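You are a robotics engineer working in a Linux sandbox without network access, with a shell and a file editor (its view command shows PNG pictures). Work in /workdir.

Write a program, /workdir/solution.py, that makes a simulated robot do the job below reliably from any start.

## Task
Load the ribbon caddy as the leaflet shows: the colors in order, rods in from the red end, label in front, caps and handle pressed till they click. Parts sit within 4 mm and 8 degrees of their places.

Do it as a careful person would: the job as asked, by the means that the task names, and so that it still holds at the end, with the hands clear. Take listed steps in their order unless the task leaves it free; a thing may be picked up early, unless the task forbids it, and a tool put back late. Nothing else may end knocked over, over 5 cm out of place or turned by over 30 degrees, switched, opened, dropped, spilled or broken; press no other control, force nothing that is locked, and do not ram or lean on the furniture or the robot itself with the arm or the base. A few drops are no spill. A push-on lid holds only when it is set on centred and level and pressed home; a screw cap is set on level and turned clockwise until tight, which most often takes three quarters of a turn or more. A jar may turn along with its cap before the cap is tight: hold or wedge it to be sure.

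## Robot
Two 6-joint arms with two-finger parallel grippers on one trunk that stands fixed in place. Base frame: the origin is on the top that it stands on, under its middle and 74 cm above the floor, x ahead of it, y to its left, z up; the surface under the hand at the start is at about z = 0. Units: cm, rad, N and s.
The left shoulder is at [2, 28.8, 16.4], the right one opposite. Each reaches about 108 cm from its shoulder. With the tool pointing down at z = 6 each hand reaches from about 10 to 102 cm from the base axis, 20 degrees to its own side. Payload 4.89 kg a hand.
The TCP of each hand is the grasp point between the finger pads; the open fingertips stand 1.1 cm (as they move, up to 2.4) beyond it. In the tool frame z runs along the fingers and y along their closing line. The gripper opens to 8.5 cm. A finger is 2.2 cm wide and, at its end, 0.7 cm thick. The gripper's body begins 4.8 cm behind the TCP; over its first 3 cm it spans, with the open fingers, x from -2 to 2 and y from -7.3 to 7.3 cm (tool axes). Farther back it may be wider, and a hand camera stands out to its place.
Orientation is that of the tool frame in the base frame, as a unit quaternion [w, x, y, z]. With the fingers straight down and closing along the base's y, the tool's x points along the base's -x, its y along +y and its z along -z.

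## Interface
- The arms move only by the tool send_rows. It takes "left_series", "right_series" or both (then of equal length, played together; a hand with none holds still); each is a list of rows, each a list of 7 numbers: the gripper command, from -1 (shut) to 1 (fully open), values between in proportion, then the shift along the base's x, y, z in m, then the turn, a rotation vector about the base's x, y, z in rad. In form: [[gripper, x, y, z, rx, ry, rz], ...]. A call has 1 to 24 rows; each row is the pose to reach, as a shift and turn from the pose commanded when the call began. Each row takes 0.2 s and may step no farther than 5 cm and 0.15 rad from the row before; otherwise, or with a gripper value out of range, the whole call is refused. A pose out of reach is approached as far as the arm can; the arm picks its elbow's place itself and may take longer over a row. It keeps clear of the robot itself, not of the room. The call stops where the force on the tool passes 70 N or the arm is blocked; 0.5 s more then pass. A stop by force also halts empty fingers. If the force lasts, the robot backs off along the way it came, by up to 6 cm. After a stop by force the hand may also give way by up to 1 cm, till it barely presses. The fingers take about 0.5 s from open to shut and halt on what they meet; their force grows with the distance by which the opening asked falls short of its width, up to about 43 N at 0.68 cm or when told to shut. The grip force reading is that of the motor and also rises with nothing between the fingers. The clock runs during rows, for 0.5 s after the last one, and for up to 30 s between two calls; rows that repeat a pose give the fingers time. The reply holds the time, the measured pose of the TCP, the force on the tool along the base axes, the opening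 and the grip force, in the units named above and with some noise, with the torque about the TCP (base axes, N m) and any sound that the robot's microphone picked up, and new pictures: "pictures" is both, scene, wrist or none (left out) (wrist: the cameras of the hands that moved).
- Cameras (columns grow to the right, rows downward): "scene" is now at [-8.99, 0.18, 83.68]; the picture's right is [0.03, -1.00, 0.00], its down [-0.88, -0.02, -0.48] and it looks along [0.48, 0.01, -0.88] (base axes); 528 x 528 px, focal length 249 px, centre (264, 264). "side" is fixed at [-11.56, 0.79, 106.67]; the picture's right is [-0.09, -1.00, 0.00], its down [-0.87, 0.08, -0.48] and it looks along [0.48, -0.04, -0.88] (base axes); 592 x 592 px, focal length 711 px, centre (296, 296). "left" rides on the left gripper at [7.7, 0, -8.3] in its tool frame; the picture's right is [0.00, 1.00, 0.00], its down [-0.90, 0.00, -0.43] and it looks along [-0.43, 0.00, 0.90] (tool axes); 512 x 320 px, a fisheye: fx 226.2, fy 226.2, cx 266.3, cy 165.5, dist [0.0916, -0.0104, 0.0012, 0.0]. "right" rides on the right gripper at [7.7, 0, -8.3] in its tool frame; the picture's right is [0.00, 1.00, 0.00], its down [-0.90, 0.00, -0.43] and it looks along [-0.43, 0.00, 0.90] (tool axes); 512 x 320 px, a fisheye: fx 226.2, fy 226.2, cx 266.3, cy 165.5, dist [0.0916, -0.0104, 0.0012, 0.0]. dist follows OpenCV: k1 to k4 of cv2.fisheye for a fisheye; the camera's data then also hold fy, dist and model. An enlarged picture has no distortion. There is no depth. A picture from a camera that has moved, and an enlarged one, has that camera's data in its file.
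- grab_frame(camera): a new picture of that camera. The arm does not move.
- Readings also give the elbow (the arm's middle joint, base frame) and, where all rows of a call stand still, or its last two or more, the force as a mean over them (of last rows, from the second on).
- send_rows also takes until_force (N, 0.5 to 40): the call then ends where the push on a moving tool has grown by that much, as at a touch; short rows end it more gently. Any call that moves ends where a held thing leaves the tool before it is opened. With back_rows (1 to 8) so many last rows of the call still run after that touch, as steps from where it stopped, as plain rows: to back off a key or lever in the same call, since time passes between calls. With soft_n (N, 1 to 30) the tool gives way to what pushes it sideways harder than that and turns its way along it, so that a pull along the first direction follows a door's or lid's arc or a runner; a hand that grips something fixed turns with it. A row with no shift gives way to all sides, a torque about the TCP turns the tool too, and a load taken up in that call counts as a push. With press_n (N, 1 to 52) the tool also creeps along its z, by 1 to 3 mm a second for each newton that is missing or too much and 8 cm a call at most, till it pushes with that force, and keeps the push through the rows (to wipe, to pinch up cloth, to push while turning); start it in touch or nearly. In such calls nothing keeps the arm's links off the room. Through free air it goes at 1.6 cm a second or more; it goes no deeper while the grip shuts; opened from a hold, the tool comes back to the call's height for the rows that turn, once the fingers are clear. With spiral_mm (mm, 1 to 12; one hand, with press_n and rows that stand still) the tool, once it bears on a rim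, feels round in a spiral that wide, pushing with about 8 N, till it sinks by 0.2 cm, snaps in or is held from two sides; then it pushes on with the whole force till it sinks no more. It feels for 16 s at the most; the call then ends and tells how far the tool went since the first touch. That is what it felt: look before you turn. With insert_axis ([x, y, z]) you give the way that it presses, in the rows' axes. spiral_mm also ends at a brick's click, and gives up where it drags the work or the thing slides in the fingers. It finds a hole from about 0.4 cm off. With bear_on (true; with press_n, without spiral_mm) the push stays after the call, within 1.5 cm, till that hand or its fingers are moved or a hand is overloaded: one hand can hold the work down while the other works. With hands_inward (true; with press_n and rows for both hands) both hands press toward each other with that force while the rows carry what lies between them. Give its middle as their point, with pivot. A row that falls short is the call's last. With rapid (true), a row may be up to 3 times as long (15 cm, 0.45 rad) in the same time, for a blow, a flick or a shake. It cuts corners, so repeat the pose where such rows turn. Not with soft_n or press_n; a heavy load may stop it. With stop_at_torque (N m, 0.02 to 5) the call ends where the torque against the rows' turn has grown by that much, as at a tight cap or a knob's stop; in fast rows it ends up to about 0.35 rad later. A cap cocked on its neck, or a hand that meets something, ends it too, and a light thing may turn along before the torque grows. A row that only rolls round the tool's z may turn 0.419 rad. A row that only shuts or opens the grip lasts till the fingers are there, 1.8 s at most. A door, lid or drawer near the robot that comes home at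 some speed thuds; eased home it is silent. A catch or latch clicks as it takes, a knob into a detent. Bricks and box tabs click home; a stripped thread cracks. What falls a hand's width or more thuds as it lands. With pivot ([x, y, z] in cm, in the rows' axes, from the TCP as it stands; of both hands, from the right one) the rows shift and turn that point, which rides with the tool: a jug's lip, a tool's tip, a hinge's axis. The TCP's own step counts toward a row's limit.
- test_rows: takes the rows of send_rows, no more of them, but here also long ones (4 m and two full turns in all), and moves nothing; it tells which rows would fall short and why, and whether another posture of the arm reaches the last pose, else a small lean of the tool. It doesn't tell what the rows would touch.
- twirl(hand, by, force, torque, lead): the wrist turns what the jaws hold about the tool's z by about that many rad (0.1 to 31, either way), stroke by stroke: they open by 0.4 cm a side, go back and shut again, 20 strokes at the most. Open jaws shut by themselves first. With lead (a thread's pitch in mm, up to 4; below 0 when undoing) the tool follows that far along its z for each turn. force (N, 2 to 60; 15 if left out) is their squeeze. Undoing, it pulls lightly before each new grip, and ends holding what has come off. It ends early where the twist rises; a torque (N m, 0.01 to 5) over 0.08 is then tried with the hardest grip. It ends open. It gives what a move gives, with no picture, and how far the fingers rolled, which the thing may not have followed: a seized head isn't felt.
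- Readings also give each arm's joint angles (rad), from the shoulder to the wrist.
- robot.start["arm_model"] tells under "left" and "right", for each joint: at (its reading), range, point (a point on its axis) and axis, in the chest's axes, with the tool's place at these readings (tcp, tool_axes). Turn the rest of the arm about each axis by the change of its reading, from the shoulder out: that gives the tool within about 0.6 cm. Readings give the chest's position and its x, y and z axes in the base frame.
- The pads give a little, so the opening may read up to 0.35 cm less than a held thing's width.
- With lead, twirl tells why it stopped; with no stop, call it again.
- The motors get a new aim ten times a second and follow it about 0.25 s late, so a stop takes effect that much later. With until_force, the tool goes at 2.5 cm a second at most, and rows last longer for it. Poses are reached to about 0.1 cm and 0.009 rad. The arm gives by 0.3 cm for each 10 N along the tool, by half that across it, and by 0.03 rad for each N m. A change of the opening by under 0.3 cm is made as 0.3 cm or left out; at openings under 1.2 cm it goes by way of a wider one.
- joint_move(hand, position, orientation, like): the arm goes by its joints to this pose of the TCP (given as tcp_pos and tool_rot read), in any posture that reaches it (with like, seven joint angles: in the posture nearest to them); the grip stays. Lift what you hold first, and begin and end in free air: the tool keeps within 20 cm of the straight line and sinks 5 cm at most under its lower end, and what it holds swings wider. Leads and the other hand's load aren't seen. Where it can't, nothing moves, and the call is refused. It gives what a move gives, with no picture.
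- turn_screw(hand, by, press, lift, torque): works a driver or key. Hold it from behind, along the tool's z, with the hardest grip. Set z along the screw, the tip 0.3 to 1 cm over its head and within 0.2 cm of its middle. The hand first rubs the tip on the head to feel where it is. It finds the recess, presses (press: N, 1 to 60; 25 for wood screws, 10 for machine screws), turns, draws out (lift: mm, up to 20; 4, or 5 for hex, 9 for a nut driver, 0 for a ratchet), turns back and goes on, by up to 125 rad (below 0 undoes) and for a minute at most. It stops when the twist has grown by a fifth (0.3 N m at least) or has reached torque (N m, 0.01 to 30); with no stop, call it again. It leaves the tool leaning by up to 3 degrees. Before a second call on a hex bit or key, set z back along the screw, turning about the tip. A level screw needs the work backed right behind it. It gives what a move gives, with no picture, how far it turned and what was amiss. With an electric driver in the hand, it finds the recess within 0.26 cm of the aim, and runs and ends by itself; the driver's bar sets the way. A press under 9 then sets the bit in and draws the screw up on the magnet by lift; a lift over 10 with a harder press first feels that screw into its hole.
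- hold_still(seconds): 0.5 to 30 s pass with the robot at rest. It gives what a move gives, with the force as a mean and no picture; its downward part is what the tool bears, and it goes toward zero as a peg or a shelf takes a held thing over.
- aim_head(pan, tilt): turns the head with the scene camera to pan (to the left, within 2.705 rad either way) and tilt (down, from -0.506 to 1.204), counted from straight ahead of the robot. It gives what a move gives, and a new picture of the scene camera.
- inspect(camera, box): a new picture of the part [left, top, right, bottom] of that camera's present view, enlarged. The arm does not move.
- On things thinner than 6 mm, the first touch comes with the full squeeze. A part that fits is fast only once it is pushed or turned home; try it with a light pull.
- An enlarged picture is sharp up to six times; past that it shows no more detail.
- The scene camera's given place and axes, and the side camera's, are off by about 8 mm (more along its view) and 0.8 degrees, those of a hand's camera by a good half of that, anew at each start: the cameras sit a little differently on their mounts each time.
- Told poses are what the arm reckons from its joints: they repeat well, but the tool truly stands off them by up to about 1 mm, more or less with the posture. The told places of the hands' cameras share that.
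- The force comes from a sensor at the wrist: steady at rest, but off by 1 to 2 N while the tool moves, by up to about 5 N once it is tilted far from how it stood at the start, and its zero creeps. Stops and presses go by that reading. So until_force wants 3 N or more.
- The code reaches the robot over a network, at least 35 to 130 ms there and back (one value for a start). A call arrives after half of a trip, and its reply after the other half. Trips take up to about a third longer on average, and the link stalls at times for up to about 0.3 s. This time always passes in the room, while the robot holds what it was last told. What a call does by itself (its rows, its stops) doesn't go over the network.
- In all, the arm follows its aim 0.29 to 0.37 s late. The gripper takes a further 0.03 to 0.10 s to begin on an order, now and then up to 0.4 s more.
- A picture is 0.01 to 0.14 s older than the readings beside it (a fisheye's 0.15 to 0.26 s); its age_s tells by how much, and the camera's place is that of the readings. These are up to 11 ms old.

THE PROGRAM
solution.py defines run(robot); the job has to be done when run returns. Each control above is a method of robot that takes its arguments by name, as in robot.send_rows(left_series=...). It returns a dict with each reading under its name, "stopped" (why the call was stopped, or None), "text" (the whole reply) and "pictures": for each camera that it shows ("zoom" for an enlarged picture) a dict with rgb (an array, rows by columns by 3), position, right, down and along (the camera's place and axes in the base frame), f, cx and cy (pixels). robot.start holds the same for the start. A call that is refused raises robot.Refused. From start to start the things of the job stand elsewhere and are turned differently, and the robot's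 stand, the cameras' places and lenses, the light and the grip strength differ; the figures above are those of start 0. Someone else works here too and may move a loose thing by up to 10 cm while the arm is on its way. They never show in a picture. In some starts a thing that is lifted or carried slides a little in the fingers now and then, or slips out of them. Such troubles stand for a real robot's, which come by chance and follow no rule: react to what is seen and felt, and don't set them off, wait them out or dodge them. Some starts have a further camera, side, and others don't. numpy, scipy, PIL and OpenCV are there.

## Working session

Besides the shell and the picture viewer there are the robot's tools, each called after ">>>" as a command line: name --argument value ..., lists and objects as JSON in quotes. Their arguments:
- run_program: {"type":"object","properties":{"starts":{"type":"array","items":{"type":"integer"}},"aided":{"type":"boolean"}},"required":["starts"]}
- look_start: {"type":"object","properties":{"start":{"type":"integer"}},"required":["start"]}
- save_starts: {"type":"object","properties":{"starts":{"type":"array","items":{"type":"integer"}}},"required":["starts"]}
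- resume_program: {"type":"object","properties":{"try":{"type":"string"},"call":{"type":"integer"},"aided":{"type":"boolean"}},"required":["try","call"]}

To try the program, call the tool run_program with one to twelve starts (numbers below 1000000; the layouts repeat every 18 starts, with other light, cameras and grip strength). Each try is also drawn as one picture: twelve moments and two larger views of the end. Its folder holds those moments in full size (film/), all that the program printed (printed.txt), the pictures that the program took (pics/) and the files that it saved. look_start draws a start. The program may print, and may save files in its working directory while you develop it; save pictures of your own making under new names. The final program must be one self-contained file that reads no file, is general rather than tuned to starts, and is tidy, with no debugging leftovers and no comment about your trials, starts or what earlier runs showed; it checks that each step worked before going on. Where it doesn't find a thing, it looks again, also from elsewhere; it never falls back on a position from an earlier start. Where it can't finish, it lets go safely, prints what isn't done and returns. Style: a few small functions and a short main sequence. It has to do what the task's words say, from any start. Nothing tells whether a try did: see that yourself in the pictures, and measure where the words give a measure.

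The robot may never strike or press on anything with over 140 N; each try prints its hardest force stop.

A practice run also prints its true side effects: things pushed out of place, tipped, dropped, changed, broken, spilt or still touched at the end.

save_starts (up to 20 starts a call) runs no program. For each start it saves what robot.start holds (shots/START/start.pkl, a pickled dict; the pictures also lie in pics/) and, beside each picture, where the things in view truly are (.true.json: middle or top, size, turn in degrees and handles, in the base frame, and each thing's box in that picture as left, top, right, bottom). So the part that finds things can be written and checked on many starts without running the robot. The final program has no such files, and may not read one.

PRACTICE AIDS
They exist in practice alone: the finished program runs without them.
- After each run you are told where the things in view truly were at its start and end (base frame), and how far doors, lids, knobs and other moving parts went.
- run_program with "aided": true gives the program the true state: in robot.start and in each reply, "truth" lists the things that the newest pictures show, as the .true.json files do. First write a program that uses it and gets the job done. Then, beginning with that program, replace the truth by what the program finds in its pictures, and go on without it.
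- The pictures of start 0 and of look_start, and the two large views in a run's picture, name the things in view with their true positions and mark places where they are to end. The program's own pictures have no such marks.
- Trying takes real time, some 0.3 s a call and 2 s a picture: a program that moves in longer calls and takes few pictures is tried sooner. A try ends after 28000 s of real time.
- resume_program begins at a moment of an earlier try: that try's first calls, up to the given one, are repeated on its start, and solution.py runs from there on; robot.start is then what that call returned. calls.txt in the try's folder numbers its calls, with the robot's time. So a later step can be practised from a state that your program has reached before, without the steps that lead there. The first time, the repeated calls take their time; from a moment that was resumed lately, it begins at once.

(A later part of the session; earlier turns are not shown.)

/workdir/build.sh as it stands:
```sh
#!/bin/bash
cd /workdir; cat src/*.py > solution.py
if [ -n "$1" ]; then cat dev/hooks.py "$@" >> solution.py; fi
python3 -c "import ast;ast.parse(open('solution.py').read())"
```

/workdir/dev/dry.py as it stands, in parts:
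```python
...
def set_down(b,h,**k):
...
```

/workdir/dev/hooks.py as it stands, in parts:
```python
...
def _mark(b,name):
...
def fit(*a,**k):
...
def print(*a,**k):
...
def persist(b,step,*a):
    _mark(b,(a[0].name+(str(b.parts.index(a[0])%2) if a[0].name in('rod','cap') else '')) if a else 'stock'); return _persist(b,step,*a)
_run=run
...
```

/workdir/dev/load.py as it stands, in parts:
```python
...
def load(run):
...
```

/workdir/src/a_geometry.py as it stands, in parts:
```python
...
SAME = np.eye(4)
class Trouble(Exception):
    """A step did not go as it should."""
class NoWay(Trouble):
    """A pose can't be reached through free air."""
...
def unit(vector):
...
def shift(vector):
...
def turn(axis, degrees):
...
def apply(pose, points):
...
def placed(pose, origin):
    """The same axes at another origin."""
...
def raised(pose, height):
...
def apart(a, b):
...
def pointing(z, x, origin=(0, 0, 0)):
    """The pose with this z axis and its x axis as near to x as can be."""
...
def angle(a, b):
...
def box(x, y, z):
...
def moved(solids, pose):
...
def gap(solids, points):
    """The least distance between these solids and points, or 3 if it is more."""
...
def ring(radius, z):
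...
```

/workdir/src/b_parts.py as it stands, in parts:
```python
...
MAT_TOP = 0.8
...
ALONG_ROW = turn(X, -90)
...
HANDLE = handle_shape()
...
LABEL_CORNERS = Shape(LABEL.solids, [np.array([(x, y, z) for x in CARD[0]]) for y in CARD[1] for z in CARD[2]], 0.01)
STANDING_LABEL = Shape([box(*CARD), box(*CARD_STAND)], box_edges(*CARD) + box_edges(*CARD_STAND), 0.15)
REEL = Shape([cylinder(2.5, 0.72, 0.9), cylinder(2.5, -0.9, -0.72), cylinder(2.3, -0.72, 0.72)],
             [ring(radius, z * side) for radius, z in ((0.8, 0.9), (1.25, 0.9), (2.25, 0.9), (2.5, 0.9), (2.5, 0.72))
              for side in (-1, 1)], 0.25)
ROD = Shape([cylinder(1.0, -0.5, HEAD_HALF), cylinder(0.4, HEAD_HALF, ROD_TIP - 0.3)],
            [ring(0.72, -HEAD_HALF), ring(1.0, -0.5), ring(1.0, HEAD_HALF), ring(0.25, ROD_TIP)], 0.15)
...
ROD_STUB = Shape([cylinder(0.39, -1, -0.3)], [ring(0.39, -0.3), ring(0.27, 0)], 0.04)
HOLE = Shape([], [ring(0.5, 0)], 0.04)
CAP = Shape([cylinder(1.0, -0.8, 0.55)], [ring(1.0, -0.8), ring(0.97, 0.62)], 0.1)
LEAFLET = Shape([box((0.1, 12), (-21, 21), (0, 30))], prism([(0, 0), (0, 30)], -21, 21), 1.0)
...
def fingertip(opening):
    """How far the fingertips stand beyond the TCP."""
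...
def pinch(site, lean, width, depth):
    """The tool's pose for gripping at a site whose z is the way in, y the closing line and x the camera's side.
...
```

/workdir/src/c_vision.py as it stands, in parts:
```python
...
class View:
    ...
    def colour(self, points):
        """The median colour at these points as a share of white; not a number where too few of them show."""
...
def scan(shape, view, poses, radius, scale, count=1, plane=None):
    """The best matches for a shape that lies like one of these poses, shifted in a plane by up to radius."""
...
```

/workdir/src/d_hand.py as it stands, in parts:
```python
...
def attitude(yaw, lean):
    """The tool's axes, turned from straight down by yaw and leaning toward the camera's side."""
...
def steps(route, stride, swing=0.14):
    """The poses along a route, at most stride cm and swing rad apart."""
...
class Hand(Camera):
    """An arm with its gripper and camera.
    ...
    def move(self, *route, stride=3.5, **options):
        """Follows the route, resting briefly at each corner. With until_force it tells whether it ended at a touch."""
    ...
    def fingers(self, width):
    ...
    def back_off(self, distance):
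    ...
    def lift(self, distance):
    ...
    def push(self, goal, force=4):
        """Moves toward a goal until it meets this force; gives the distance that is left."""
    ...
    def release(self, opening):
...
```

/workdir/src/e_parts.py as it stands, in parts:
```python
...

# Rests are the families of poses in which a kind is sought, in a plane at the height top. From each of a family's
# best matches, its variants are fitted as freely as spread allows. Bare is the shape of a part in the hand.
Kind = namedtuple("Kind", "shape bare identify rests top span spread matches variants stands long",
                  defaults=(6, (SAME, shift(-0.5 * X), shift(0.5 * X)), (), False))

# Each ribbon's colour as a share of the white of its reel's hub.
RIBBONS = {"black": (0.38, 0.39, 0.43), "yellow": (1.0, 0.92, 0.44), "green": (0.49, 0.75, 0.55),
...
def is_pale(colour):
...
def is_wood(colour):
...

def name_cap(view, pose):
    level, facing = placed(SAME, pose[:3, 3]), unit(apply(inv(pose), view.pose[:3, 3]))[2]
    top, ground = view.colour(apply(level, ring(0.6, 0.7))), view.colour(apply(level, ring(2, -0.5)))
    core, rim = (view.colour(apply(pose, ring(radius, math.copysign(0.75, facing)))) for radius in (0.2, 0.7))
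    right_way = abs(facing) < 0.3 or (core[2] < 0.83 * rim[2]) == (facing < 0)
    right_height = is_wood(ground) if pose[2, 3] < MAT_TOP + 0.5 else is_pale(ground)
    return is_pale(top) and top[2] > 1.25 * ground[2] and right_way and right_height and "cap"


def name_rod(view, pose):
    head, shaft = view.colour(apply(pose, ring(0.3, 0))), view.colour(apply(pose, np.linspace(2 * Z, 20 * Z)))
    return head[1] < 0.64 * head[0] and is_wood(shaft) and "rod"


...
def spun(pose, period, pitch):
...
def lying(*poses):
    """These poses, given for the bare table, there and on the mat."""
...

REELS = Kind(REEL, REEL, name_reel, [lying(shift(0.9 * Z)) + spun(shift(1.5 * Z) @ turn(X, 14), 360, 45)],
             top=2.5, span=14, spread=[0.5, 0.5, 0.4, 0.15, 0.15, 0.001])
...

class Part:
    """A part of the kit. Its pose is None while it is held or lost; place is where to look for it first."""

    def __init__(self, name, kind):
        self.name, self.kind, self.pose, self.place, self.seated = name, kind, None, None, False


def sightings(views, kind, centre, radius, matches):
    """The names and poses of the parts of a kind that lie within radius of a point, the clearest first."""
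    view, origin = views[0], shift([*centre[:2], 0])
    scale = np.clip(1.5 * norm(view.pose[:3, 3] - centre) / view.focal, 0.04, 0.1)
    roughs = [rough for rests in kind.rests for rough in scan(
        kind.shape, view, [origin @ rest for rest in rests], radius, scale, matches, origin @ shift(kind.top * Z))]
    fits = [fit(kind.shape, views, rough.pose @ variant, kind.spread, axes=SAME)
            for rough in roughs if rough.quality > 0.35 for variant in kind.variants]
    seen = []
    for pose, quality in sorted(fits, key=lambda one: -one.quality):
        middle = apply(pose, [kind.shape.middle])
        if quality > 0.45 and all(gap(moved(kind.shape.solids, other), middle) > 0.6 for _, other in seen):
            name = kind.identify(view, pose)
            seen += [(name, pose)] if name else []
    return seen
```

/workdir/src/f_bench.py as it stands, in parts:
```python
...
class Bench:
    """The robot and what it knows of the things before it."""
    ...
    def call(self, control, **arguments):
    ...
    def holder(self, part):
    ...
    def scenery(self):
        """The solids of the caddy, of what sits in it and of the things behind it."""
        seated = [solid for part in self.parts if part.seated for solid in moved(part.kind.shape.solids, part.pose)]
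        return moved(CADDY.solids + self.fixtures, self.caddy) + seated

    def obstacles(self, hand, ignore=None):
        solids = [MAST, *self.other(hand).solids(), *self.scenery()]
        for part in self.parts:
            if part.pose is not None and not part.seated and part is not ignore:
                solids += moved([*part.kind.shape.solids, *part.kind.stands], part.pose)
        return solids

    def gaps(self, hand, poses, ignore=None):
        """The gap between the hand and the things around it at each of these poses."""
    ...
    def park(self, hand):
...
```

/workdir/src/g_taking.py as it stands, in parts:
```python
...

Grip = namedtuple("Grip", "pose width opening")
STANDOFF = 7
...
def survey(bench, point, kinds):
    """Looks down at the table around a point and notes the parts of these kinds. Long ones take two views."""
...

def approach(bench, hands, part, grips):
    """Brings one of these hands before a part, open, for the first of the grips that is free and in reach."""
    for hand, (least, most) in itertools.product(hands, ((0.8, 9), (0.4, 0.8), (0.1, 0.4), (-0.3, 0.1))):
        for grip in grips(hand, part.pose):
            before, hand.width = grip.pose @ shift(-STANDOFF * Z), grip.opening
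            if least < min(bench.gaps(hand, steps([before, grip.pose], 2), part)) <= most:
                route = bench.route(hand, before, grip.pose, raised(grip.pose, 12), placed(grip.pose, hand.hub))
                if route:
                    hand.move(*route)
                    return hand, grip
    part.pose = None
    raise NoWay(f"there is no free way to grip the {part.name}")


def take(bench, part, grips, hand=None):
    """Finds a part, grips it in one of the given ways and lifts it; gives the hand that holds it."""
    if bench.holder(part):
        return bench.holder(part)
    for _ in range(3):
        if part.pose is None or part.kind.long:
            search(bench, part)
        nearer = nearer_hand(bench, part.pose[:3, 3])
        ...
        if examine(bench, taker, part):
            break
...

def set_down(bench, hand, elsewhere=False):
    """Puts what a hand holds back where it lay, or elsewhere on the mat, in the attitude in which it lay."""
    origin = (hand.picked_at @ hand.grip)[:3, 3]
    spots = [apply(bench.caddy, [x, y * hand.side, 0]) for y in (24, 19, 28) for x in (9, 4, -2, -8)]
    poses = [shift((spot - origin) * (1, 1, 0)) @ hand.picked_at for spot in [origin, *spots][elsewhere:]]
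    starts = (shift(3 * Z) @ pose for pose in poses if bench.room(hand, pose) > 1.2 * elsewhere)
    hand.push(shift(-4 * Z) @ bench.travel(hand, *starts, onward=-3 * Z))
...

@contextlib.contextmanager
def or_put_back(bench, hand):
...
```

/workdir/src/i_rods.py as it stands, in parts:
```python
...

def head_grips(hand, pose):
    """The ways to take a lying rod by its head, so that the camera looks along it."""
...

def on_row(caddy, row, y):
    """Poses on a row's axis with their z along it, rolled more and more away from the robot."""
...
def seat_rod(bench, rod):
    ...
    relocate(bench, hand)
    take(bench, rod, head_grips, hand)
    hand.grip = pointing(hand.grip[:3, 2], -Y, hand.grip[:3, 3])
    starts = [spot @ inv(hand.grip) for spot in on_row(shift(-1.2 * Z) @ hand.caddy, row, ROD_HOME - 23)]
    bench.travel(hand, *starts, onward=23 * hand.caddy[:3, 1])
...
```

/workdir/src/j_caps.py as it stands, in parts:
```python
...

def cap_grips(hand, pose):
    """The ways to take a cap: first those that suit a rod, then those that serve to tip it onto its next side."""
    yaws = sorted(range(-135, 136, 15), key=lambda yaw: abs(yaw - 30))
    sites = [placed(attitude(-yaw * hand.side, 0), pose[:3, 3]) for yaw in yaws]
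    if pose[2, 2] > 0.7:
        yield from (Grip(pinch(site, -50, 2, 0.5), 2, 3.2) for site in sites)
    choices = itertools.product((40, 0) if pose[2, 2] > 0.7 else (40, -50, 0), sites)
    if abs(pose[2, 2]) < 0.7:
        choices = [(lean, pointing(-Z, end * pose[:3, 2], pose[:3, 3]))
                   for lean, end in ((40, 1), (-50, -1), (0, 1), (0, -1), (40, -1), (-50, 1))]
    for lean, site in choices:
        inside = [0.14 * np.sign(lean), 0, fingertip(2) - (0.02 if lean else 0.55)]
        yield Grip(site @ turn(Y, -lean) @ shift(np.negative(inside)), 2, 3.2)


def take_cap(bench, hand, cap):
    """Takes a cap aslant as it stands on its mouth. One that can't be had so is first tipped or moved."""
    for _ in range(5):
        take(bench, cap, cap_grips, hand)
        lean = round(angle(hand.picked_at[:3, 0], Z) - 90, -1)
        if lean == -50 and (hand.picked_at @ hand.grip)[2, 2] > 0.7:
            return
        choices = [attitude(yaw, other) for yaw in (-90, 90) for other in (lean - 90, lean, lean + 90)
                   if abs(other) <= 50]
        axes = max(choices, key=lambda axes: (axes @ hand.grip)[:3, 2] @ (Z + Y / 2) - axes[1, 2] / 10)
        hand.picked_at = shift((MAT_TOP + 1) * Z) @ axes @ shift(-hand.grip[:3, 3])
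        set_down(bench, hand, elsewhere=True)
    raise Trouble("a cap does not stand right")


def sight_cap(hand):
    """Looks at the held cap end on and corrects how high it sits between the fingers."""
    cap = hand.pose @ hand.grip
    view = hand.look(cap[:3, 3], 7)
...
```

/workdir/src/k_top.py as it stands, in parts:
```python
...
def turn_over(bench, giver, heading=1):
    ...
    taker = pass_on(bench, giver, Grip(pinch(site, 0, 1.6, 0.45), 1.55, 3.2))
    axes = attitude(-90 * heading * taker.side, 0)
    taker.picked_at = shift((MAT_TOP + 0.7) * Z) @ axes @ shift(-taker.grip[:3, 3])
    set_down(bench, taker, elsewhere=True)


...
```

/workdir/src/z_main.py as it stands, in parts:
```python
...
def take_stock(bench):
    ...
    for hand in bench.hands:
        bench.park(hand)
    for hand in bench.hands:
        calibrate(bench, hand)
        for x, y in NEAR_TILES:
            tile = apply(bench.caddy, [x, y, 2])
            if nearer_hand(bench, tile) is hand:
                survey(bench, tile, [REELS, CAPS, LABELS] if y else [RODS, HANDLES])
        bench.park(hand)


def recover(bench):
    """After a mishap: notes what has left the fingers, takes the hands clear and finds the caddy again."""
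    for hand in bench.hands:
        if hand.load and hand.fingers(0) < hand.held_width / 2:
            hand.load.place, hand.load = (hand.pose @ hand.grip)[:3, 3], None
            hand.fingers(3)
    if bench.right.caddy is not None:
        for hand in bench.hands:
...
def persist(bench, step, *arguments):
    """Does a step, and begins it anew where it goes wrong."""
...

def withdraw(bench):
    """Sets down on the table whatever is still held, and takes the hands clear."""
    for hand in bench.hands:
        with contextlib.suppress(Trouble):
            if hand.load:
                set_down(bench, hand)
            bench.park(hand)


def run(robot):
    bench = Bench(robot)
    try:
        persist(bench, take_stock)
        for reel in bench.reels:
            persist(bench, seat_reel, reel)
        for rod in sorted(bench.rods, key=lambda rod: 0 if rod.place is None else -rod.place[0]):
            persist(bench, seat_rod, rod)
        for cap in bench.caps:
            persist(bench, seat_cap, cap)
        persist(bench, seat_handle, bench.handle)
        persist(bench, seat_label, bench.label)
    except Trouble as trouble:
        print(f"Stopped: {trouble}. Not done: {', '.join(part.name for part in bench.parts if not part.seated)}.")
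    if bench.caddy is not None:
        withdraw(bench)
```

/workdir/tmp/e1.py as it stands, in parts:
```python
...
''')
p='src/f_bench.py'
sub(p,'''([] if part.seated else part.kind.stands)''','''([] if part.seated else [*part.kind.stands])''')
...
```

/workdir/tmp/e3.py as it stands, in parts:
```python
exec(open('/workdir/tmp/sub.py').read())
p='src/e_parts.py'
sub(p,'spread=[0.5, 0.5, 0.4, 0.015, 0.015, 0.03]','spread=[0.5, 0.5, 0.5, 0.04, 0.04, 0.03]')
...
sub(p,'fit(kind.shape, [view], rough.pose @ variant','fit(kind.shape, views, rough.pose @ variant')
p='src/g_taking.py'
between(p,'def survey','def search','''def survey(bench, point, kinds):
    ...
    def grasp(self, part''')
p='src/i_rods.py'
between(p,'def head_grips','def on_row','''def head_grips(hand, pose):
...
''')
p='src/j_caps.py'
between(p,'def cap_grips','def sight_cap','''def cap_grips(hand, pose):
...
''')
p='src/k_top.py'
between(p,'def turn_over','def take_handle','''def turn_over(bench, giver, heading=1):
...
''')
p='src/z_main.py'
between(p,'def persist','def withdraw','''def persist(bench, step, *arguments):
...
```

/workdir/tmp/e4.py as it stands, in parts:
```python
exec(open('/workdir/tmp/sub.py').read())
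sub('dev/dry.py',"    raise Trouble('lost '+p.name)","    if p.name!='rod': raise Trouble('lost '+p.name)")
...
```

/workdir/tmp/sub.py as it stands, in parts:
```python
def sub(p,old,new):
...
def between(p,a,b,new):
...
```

```bash
cd /workdir; cat > tmp/e5.py <<'E'
exec(open('/workdir/tmp/sub.py').read())
p='src/b_parts.py'
sub(p,'[ring(1.0, -0.8), ring(0.97, 0.62)]','[ring(0.94, -0.8), ring(0.97, 0.62)]')
sub(p,'HOLE = Shape','ROD_STANDS = [box((-1.6, 0), (-1.1, 1.1), (z - 0.5, z + 0.5)) for z in (4.25, 17.05)]\nHOLE = Shape')
p='src/e_parts.py'
between(p,'# Rests are','# Each ribbon','''# Rests are the families of poses in which a kind is sought, in a plane at the height top. From each of a family's
# best matches, its variants are fitted as freely as spread allows. Bare is the shape of a part in the hand.
Kind = namedtuple("Kind", "shape bare identify variants rests top span spread matches long", defaults=(6, False))

''')
between(p,'def name_cap','def name_rod','''def shows_hole(view, face):
    core, rim = (view.colour(apply(face, ring(radius, 0))) for radius in (0.2, 0.7))
    return core[2] < 0.8 * rim[2] or fit(HOLE, [view], face, [0.1, 0.1, 0.001, 0.001, 0.001, 0.001]).quality > 0.5


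def name_cap(view, pose):
    level, facing = placed(SAME, pose[:3, 3]), unit(apply(inv(pose), view.pose[:3, 3]))[2]
    top, ground = view.colour(apply(level, ring(0.6, 0.7))), view.colour(apply(level, ring(2, -0.5)))
    right_height = is_wood(ground) if pose[2, 3] < MAT_TOP + 0.5 else is_pale(ground)
    right_way = abs(facing) < 0.3 or shows_hole(view, pose @ shift(np.sign(facing) * 0.8 * Z)) == (facing < 0)
    return is_pale(top) and top[2] > 1.25 * ground[2] and right_height and right_way and "cap"


''')
between(p,'REELS = Kind','class Part','''def nudged(pose, _eye):
    return [pose @ shift(nudge * X) for nudge in (0, -0.5, 0.5)]


def flipped(pose, _eye):
    return [pose, pose @ turn(X, 180)]


def propped(pose, eye):
    """Poses that look much alike from the eye, with the far end lifted more and more."""
    return [pointing(pose[:3, 2], eye - pose[:3, 3], pose[:3, 3]) @ turn(Y, degrees) for degrees in range(0, 36, 7)]


REELS = Kind(REEL, REEL, name_reel, nudged, [lying(shift(0.9 * Z)) + spun(shift(1.5 * Z) @ turn(X, 14), 360, 45)],
             top=2.5, span=14, spread=[0.5, 0.5, 0.4, 0.15, 0.15, 0.001])
CAPS = Kind(CAP, CAP, name_cap, flipped,
            [[rest] for rest in lying(shift(0.8 * Z))] + [spun(rest, 180, 15) for rest in lying(shift(Z) @ ALONG_ROW)],
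            top=2.2, span=10, spread=[0.5, 0.5, 0.05, 0.01, 0.01, 0.1], matches=4)
RODS = Kind(ROD, ROD, name_rod, propped,
            [spun(rest @ ALONG_ROW @ shift(-10 * Z), 360, 3)
             for rest in (shift(2.4 * Z), *lying(shift(0.72 * Z) @ turn(X, -1.6)))],
            top=2.4, span=30, spread=[0.5, 0.5, 0.5, 0.06, 0.06, 0.03], matches=3, long=True)
HANDLES = Kind(HANDLE, HANDLE, name_handle, nudged,
               [spun(rest, 180, 3) for rest in lying(shift(0.7 * Z), shift(0.8 * Z) @ turn(Y, 90))],
               top=2.2, span=28, spread=[0.3, 0.5, 0.3, 0.01, 0.003, 0.02], matches=2, long=True)
LABELS = Kind(STANDING_LABEL, LABEL_CORNERS, name_label, nudged, [spun(shift(2.8 * Z), 180, 6)],
              top=3.5, span=14, spread=[0.5, 0.5, 0.1, 0.01, 0.02, 0.05])


''')
sub(p,'''        self.name, self.kind, self.pose, self.place, self.seated = name, kind, None, None, False
''','''        self.name, self.kind, self.pose, self.place, self.seated = name, kind, None, None, False
        self.tries, self.failed_grips = 0, []
''')
between(p,'def sightings',None,'''def sightings(views, kind, centre, radius, matches):
    """The names and poses of the parts of a kind that lie within radius of a point, the clearest first."""
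    view, eye, origin = views[0], views[0].pose[:3, 3], shift([*centre[:2], 0])
    scale = np.clip(1.5 * norm(eye - centre) / view.focal, 0.04, 0.1)
    roughs = [rough for rests in kind.rests for rough in scan(
        kind.shape, view, [origin @ rest for rest in rests], radius, scale, matches, origin @ shift(kind.top * Z))]
    fits = [fit(kind.shape, views, start, kind.spread, axes=SAME)
            for rough in roughs if rough.quality > 0.35 for start in kind.variants(rough.pose, eye)]
    seen = []
    for pose, quality in sorted(fits, key=lambda one: -one.quality):
        ray = eye + np.linspace(0.7, 1.3)[:, None] * (apply(pose, kind.shape.middle) - eye)
        if quality > 0.45 and all(gap(moved(kind.shape.solids, other), ray) > 0.6 for _, other in seen):
            name = kind.identify(view, pose)
            seen += [(name, pose)] if name else []
    return seen


''')
p='src/f_bench.py'
sub(p,'moved([*part.kind.shape.solids, *part.kind.stands], part.pose)','moved(part.kind.shape.solids, part.pose)')
p='src/g_taking.py'
sub(p,'''Grip = namedtuple("Grip", "pose width opening")''','''# A makeshift grip serves only to lay a part down in a better way.
Grip = namedtuple("Grip", "pose width opening makeshift", defaults=(False,))''')
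between(p,'def approach','def take(','''def approach(bench, hands, part, grips):
    """Brings one of these hands before a part, open, for the best of the grips that is free and in reach."""
    choices = []
    for hand in hands:
        for grip in grips(hand, part.pose):
            before, hand.width = grip.pose @ shift(-STANDOFF * Z), grip.opening
            room = min(bench.gaps(hand, steps([before, grip.pose], 2), part))
            failed = any(norm(grip.pose - pose) < 0.6 for pose in part.failed_grips)
            drawbacks = failed, room < 0.1, hand is not hands[0], grip.makeshift, room < 0.4, room < 0.8
            choices += [(drawbacks, hand, grip, before)] if room > -0.3 else []
    for _, hand, grip, before in sorted(choices, key=lambda choice: choice[0]):
        hand.width = grip.opening
        route = bench.route(hand, before, grip.pose, raised(grip.pose, 12), placed(grip.pose, hand.hub))
        if route:
            hand.move(*route)
            return hand, grip
    part.pose = None
    raise NoWay(f"there is no free way to grip the {part.name}")


''')
sub(p,'''        part.pose = None
        taker.back_off(STANDOFF)''','''        part.pose = None
        part.failed_grips.append(grip.pose)
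        taker.back_off(STANDOFF)''')
sub(p,'''    origin = (hand.picked_at @ hand.grip)[:3, 3]
    spots = [apply(bench.caddy, [x, y * hand.side, 0]) for y in (24, 19, 28) for x in (9, 4, -2, -8)]
    poses = [shift((spot - origin) * (1, 1, 0)) @ hand.picked_at for spot in [origin, *spots][elsewhere:]]
''','''    middle = apply(hand.picked_at @ hand.grip, hand.load.kind.shape.middle)
    spots = [apply(bench.caddy, [x, y * hand.side, 0]) for y in (24, 19, 28) for x in (9, 4, -2, -8)]
    poses = [shift((spot - middle) * (1, 1, 0)) @ hand.picked_at for spot in [middle, *spots][elsewhere:]]
''')
sub(p,'''@contextlib.contextmanager''','''def lay_down(bench, hand, axes):
    """Puts what a hand holds on a free spot of the mat, with the tool's axes turned like these."""
    hand.picked_at = shift((MAT_TOP + 1) * Z) @ axes @ shift(-hand.grip[:3, 3])
    set_down(bench, hand, elsewhere=True)


@contextlib.contextmanager''')
p='src/i_rods.py'
between(p,'def head_grips','def on_row','''def rod_grips(hand, pose):
    """The ways to take a rod: by its head, so that the camera looks along it, or else by its shaft."""
    depth = np.clip(pose[2, 3] - MAT_TOP - 0.15, 0.85, 1.4)
    for roll in (0, -10, 10, -20, 20, -26, 26) if abs(pose[2, 2]) < 0.14 else ():
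        site = pointing(-Z, -pose[:3, 2], apply(pose, -0.85 * Z)) @ turn(X, roll)
        yield Grip(pinch(site, 25 - abs(roll) / 7, 2, depth - abs(roll) / 60), 2, 2.9)
    for roll, station, end in itertools.product((0, -15, 15), (5, 8, 11, 14, 3), (-1, 1)):
        across = unit(np.cross(Z, pose[:3, 2]))
        site = pointing(np.cross(across, pose[:3, 2]), end * pose[:3, 2], apply(pose, station * Z))
        yield Grip(pinch(site @ turn(X, roll), 0, 0.8, 0.45), 0.8, 1.8, True)


def take_rod(bench, hand, rod):
    """Takes a rod by its head. One that can't be had so first goes to a free spot."""
    for _ in range(3):
        take(bench, rod, rod_grips, hand)
        if hand.held_width > 1:
            hand.grip = pointing(hand.grip[:3, 2], -Y, hand.grip[:3, 3])
            return
        lay_down(bench, hand, attitude(-90 * np.sign(hand.grip[0, 2]), 0))
    raise Trouble("a rod does not lie right")


''')
sub(p,'''    take(bench, rod, head_grips, hand)
    hand.grip = pointing(hand.grip[:3, 2], -Y, hand.grip[:3, 3])
''','''    take_rod(bench, hand, rod)
''')
p='src/j_caps.py'
between(p,'def cap_grips','def sight_cap','''def cap_grips(hand, pose):
    """The ways to take a cap: aslant, so that a quarter turn of the hand lays it level, or else to tip or move it."""
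    yaws = sorted(range(-135, 136, 15), key=lambda yaw: abs(yaw - 30))
    sites = [placed(attitude(-yaw * hand.side, 0), pose[:3, 3]) for yaw in yaws]
    if pose[2, 2] > 0.7:
        yield from (Grip(pinch(site, -50, 2, 0.5), 2, 3.2) for site in sites)
        choices = itertools.product((40, 0), sites)
    elif pose[2, 2] < -0.7:
        choices = itertools.product((40, -50, 0), sites)
    else:
        along_it = pointing(-Z, pose[:3, 2], pose[:3, 3])
        turns = ((40, 0), (-50, 180), (0, 0), (0, 180), (40, 180), (-50, 0), (0, 90), (0, -90))
        choices = [(lean, along_it @ turn(Z, yaw)) for lean, yaw in turns]
    for lean, site in choices:
        inside = np.array([0.14 * np.sign(lean), 0, fingertip(2) - (0.02 if lean else 0.55)])
        width = 1.6 if abs(site[:3, 1] @ pose[:3, 2]) > 0.7 else 2
        yield Grip(site @ turn(Y, -lean) @ shift(-inside), width, width + 1.1, True)


def take_cap(bench, hand, cap):
    """Takes a cap aslant as it stands on its mouth. One that can't be had so is first tipped or moved."""
    for _ in range(5):
        take(bench, cap, cap_grips, hand)
        lean = round(angle(hand.picked_at[:3, 0], Z) - 90, -1)
        if lean == -50 and (hand.picked_at @ hand.grip)[2, 2] > 0.7:
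            return
        leans = [other for other in (lean - 90, lean, lean + 90) if abs(other) <= 50]
        choices = [attitude(yaw, other) for yaw in (-90, 90, 0) for other in leans]
        lay_down(bench, hand, max(choices, key=lambda axes: (axes @ hand.grip)[:3, 2] @ (Z + Y / 2) - axes[1, 2] / 10))
    raise Trouble("a cap does not stand right")


''')
p='src/k_top.py'
sub(p,'''    axes = attitude(-90 * heading * taker.side, 0)
    taker.picked_at = shift((MAT_TOP + 0.7) * Z) @ axes @ shift(-taker.grip[:3, 3])
    set_down(bench, taker, elsewhere=True)
''','''    lay_down(bench, taker, attitude(-90 * heading * taker.side, 0))
''')
p='src/z_main.py'
sub(p,'''        bench.park(hand)


def recover''','''        bench.park(hand)
    bench.rods.sort(key=lambda rod: 0 if rod.pose is None else -rod.pose[0, 3])
    for rod in bench.rods:
        if rod.pose is not None:
            bench.fixtures += moved(ROD_STANDS, inv(bench.caddy) @ pointing(rod.pose[:3, 2], Z, rod.pose[:3, 3]))


def seat_one(bench, step, parts):
    """Seats one of these like parts: one that is held, else the one that has been tried least."""
    waiting = [part for part in parts if not part.seated]
    if waiting:
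        part = min(waiting, key=lambda part: (not bench.holder(part), part.tries))
        part.tries += 1
        step(bench, part)


def recover''')
between(p,'def withdraw',None,'''def withdraw(bench):
    """Sets down whatever is still held, if need be right where the hand is, and takes the hands clear."""
    for hand in bench.hands:
        with contextlib.suppress(Trouble):
            if hand.load:
                set_down(bench, hand)
        with contextlib.suppress(Trouble):
            if hand.load:
                hand.push(placed(hand.pose, [*hand.pose[:2, 3], 0]))
                hand.release(hand.held_width + 1.2)
                hand.lift(6)
            bench.park(hand)


def run(robot):
    bench = Bench(robot)
    try:
        persist(bench, take_stock)
        for reel in bench.reels:
            persist(bench, seat_one, seat_reel, [reel])
        for step, parts in ((seat_rod, bench.rods), (seat_cap, bench.caps),
                            (seat_handle, [bench.handle]), (seat_label, [bench.label])):
            for _ in parts:
                persist(bench, seat_one, step, parts)
    except Trouble as trouble:
        print(f"Stopped: {trouble}. Not done: {', '.join(part.name for part in bench.parts if not part.seated)}.")
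    if bench.caddy is not None:
        withdraw(bench)
''')
sub('dev/hooks.py',"""_mark(b,(a[0].name+(str(b.parts.index(a[0])%2) if a[0].name in('rod','cap') else '')) if a else 'stock')""","""_mark(b,(a[1][0].name+(str(sum(p.seated for p in a[1])) if len(a[1])>1 else '')) if a else 'stock')""")
E
python3 tmp/e5.py; LATE=1 python3 dev/dry.py 0 13 6 4; python3 tmp/d3.py 0 | cut -c1-150; python3 tmp/d4.py
```

```text
layout 0 [29.4  -2.65]
   set down handle
layout 13 [34.4  -7.65]
   set down handle
layout 6 [34.4  12.35]
   set down handle
layout 4 [29.4   2.35]
   set down handle
[ 1. 13.] [ 0. -0. -1.] ok [([9.0, 24.0], [-0.0, 1.0, -0.0]), ([9.0, 24.0], [-0.0, -0.0, 1.0])]
[ 0 12] [0. 0. 1.] ok []
[-5 20] [ 0. -0. -1.] ok [([9.0, 24.0], [-0.0, 1.0, 0.0]), ([9.0, 24.0], [0.0, -0.0, 1.0])]
[ 1. 16.] [0. 1. 0.] ok [([9.0, 24.0], [0.0, 1.0, 0.0]), ([9.0, 24.0], [0.0, 0.0, 1.0])]
[-11.  13.] [-0.7  0.7  0. ] ok [([9.0, 24.0], [-0.0, 1.0, 0.0]), ([9.0, 24.0], [0.0, 0.0, 1.0])]
[ 4. 24.] [-1.  0.  0.] ok [([9.0, 24.0], [0.0, 1.0, 0.0]), ([9.0, 24.0], [0.0, 0.0, 1.0])]
[ 0. 22.] [-0.7 -0.7  0. ] ok [([9.0, 24.0], [0.0, 1.0, 0.0]), ([9.0, 24.0], [0.0, 0.0, 1.0])]
[-1. 24.] [-0. -1.  0.] ok [([9.0, 24.0], [-0.0, 1.0, 0.0]), ([9.0, 24.0], [-0.0, 0.0, 1.0])]
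[ 4. 13.] [ 0.7 -0.7  0. ] FAIL there is no free way to grip the cap []
[ 5. 13.] [ 1. -0.  0.] ok [([9.0, 24.0], [1.0, -0.0, 0.0]), ([9.0, 24.0], [0.0, 1.0, 0.0]), ([9.0, 24.0], [0.0, 0.0, 1.0])]
[ 3. 15.] [0.7 0.7 0. ] ok [([9.0, 24.0], [-0.0, 0.0, 1.0])]
041_start100 30 [([25.2, -1.3, 1.5], 92, 177.0), ([20.0, 2.1, 2.4], 90, 180.0)]
     [25.13 -1.36  1.63] [ 0.02  1.   -0.03] [ 24.9 -11.8   1.9]
041_start102 30 [([26.3, -3.1, 2.6], 86, -178.0), ([20.0, 2.1, 2.4], 90, 180.0)]
     [26.16 -3.02  2.86] [0.05 1.   0.08] [ 25.7 -13.4   2. ]
041_start103 30 [([31.0, -19.2, 5.9], 67, -31.0), ([20.0, -7.9, 2.4], 90, 180.0)]
     [ 30.98 -19.34   6.05] [0.08 0.92 0.39] [ 30.2 -28.9   2. ]
041_start107 30 [([29.4, -9.3, 5.9], 67, 153.0), ([20.0, 2.1, 2.4], 90, 180.0)]
     [29.41 -9.33  6.03] [0.13 0.91 0.38] [ 28.1 -18.8   2. ]
041_start105 59 [([23.0, 17.3, 1.6], 0, -89.0), ([23.2, 20.0, 1.8], 90, 87.0)]
     [22.93 17.24  1.5 ] [-0. -0.  1.] [22.9 17.2  1.6]
     [23.09 19.98  1.8 ] [ 1.   -0.06  0.  ] [23.2 20.   1.8]
041_start106 103 [([28.9, 16.4, 1.8], 90, -68.0), ([24.4, 23.0, 1.6], 0, -29.0)]
     [24.29 23.04  1.51] [ 0. -0.  1.] [24.3 23.   1.6]
     [28.73 16.42  1.52] [-0.  0.  1.] [28.7 16.4  1.6]
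```

```bash
cd /workdir; sed -i 's/0, 0.8, 0.45), 0.8, 1.8, True)/0, 0.8, 0.6), 0.8, 1.8, True)/' src/i_rods.py; cat > dev/lab_drop.py <<'E'

# every kind of part is let fall once, somewhere along its carry
_move=Hand.move; _TODO={'rod':1,'cap':1,'handle':1,'label':1}; _RNG=[None]
def _move2(self,*route,**k):
    if self.load and _TODO.get(self.load.name) and not k and sum(apart(a,b) for a,b in itertools.pairwise([self.pose,*route]))>12 and _RNG[0].random()<(.6 if self.load.name!='label' else 1):
        _TODO[self.load.name]-=1; poses=steps([self.pose,*route],2); n=int(_RNG[0].uniform(0.05,.8)*len(poses))
        _move(self,*poses[:n+1:2]); print('let fall',self.load.name,apply(inv(self.caddy),(self.pose@self.grip)[:3,3]).round()); self.fingers(4); self.bench.call('hold_still',seconds=1)
        raise Trouble('dropped')
    return _move(self,*route,**k)
Hand.move=_move2
_persist2=persist
def persist(b,step,*a):
    if a and a[1][0].name=='label':
        try: _mark(b,'label'); step(b,*a)
        except Trouble: recover(b); survey(b,b.label.place*(1,1,0)+2*Z,[LABELS])
        return
    try: _persist2(b,step,*a)
    except Trouble as e: print('GAVE UP'); withdraw(b)
_print2=print
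def print(*a,**k):
    if 'file' in k or not ('thud' in str(a) or 'dropped' in str(a)): _print2(*a,**k)
_run2=run
def run(robot):
    _RNG[0]=np.random.default_rng(int(1e4*abs(sum(robot.start['pictures']['scene']['position']))))
    _run2(robot)
E
./build.sh dev/lab_drop.py
```

```text
(no output)
```

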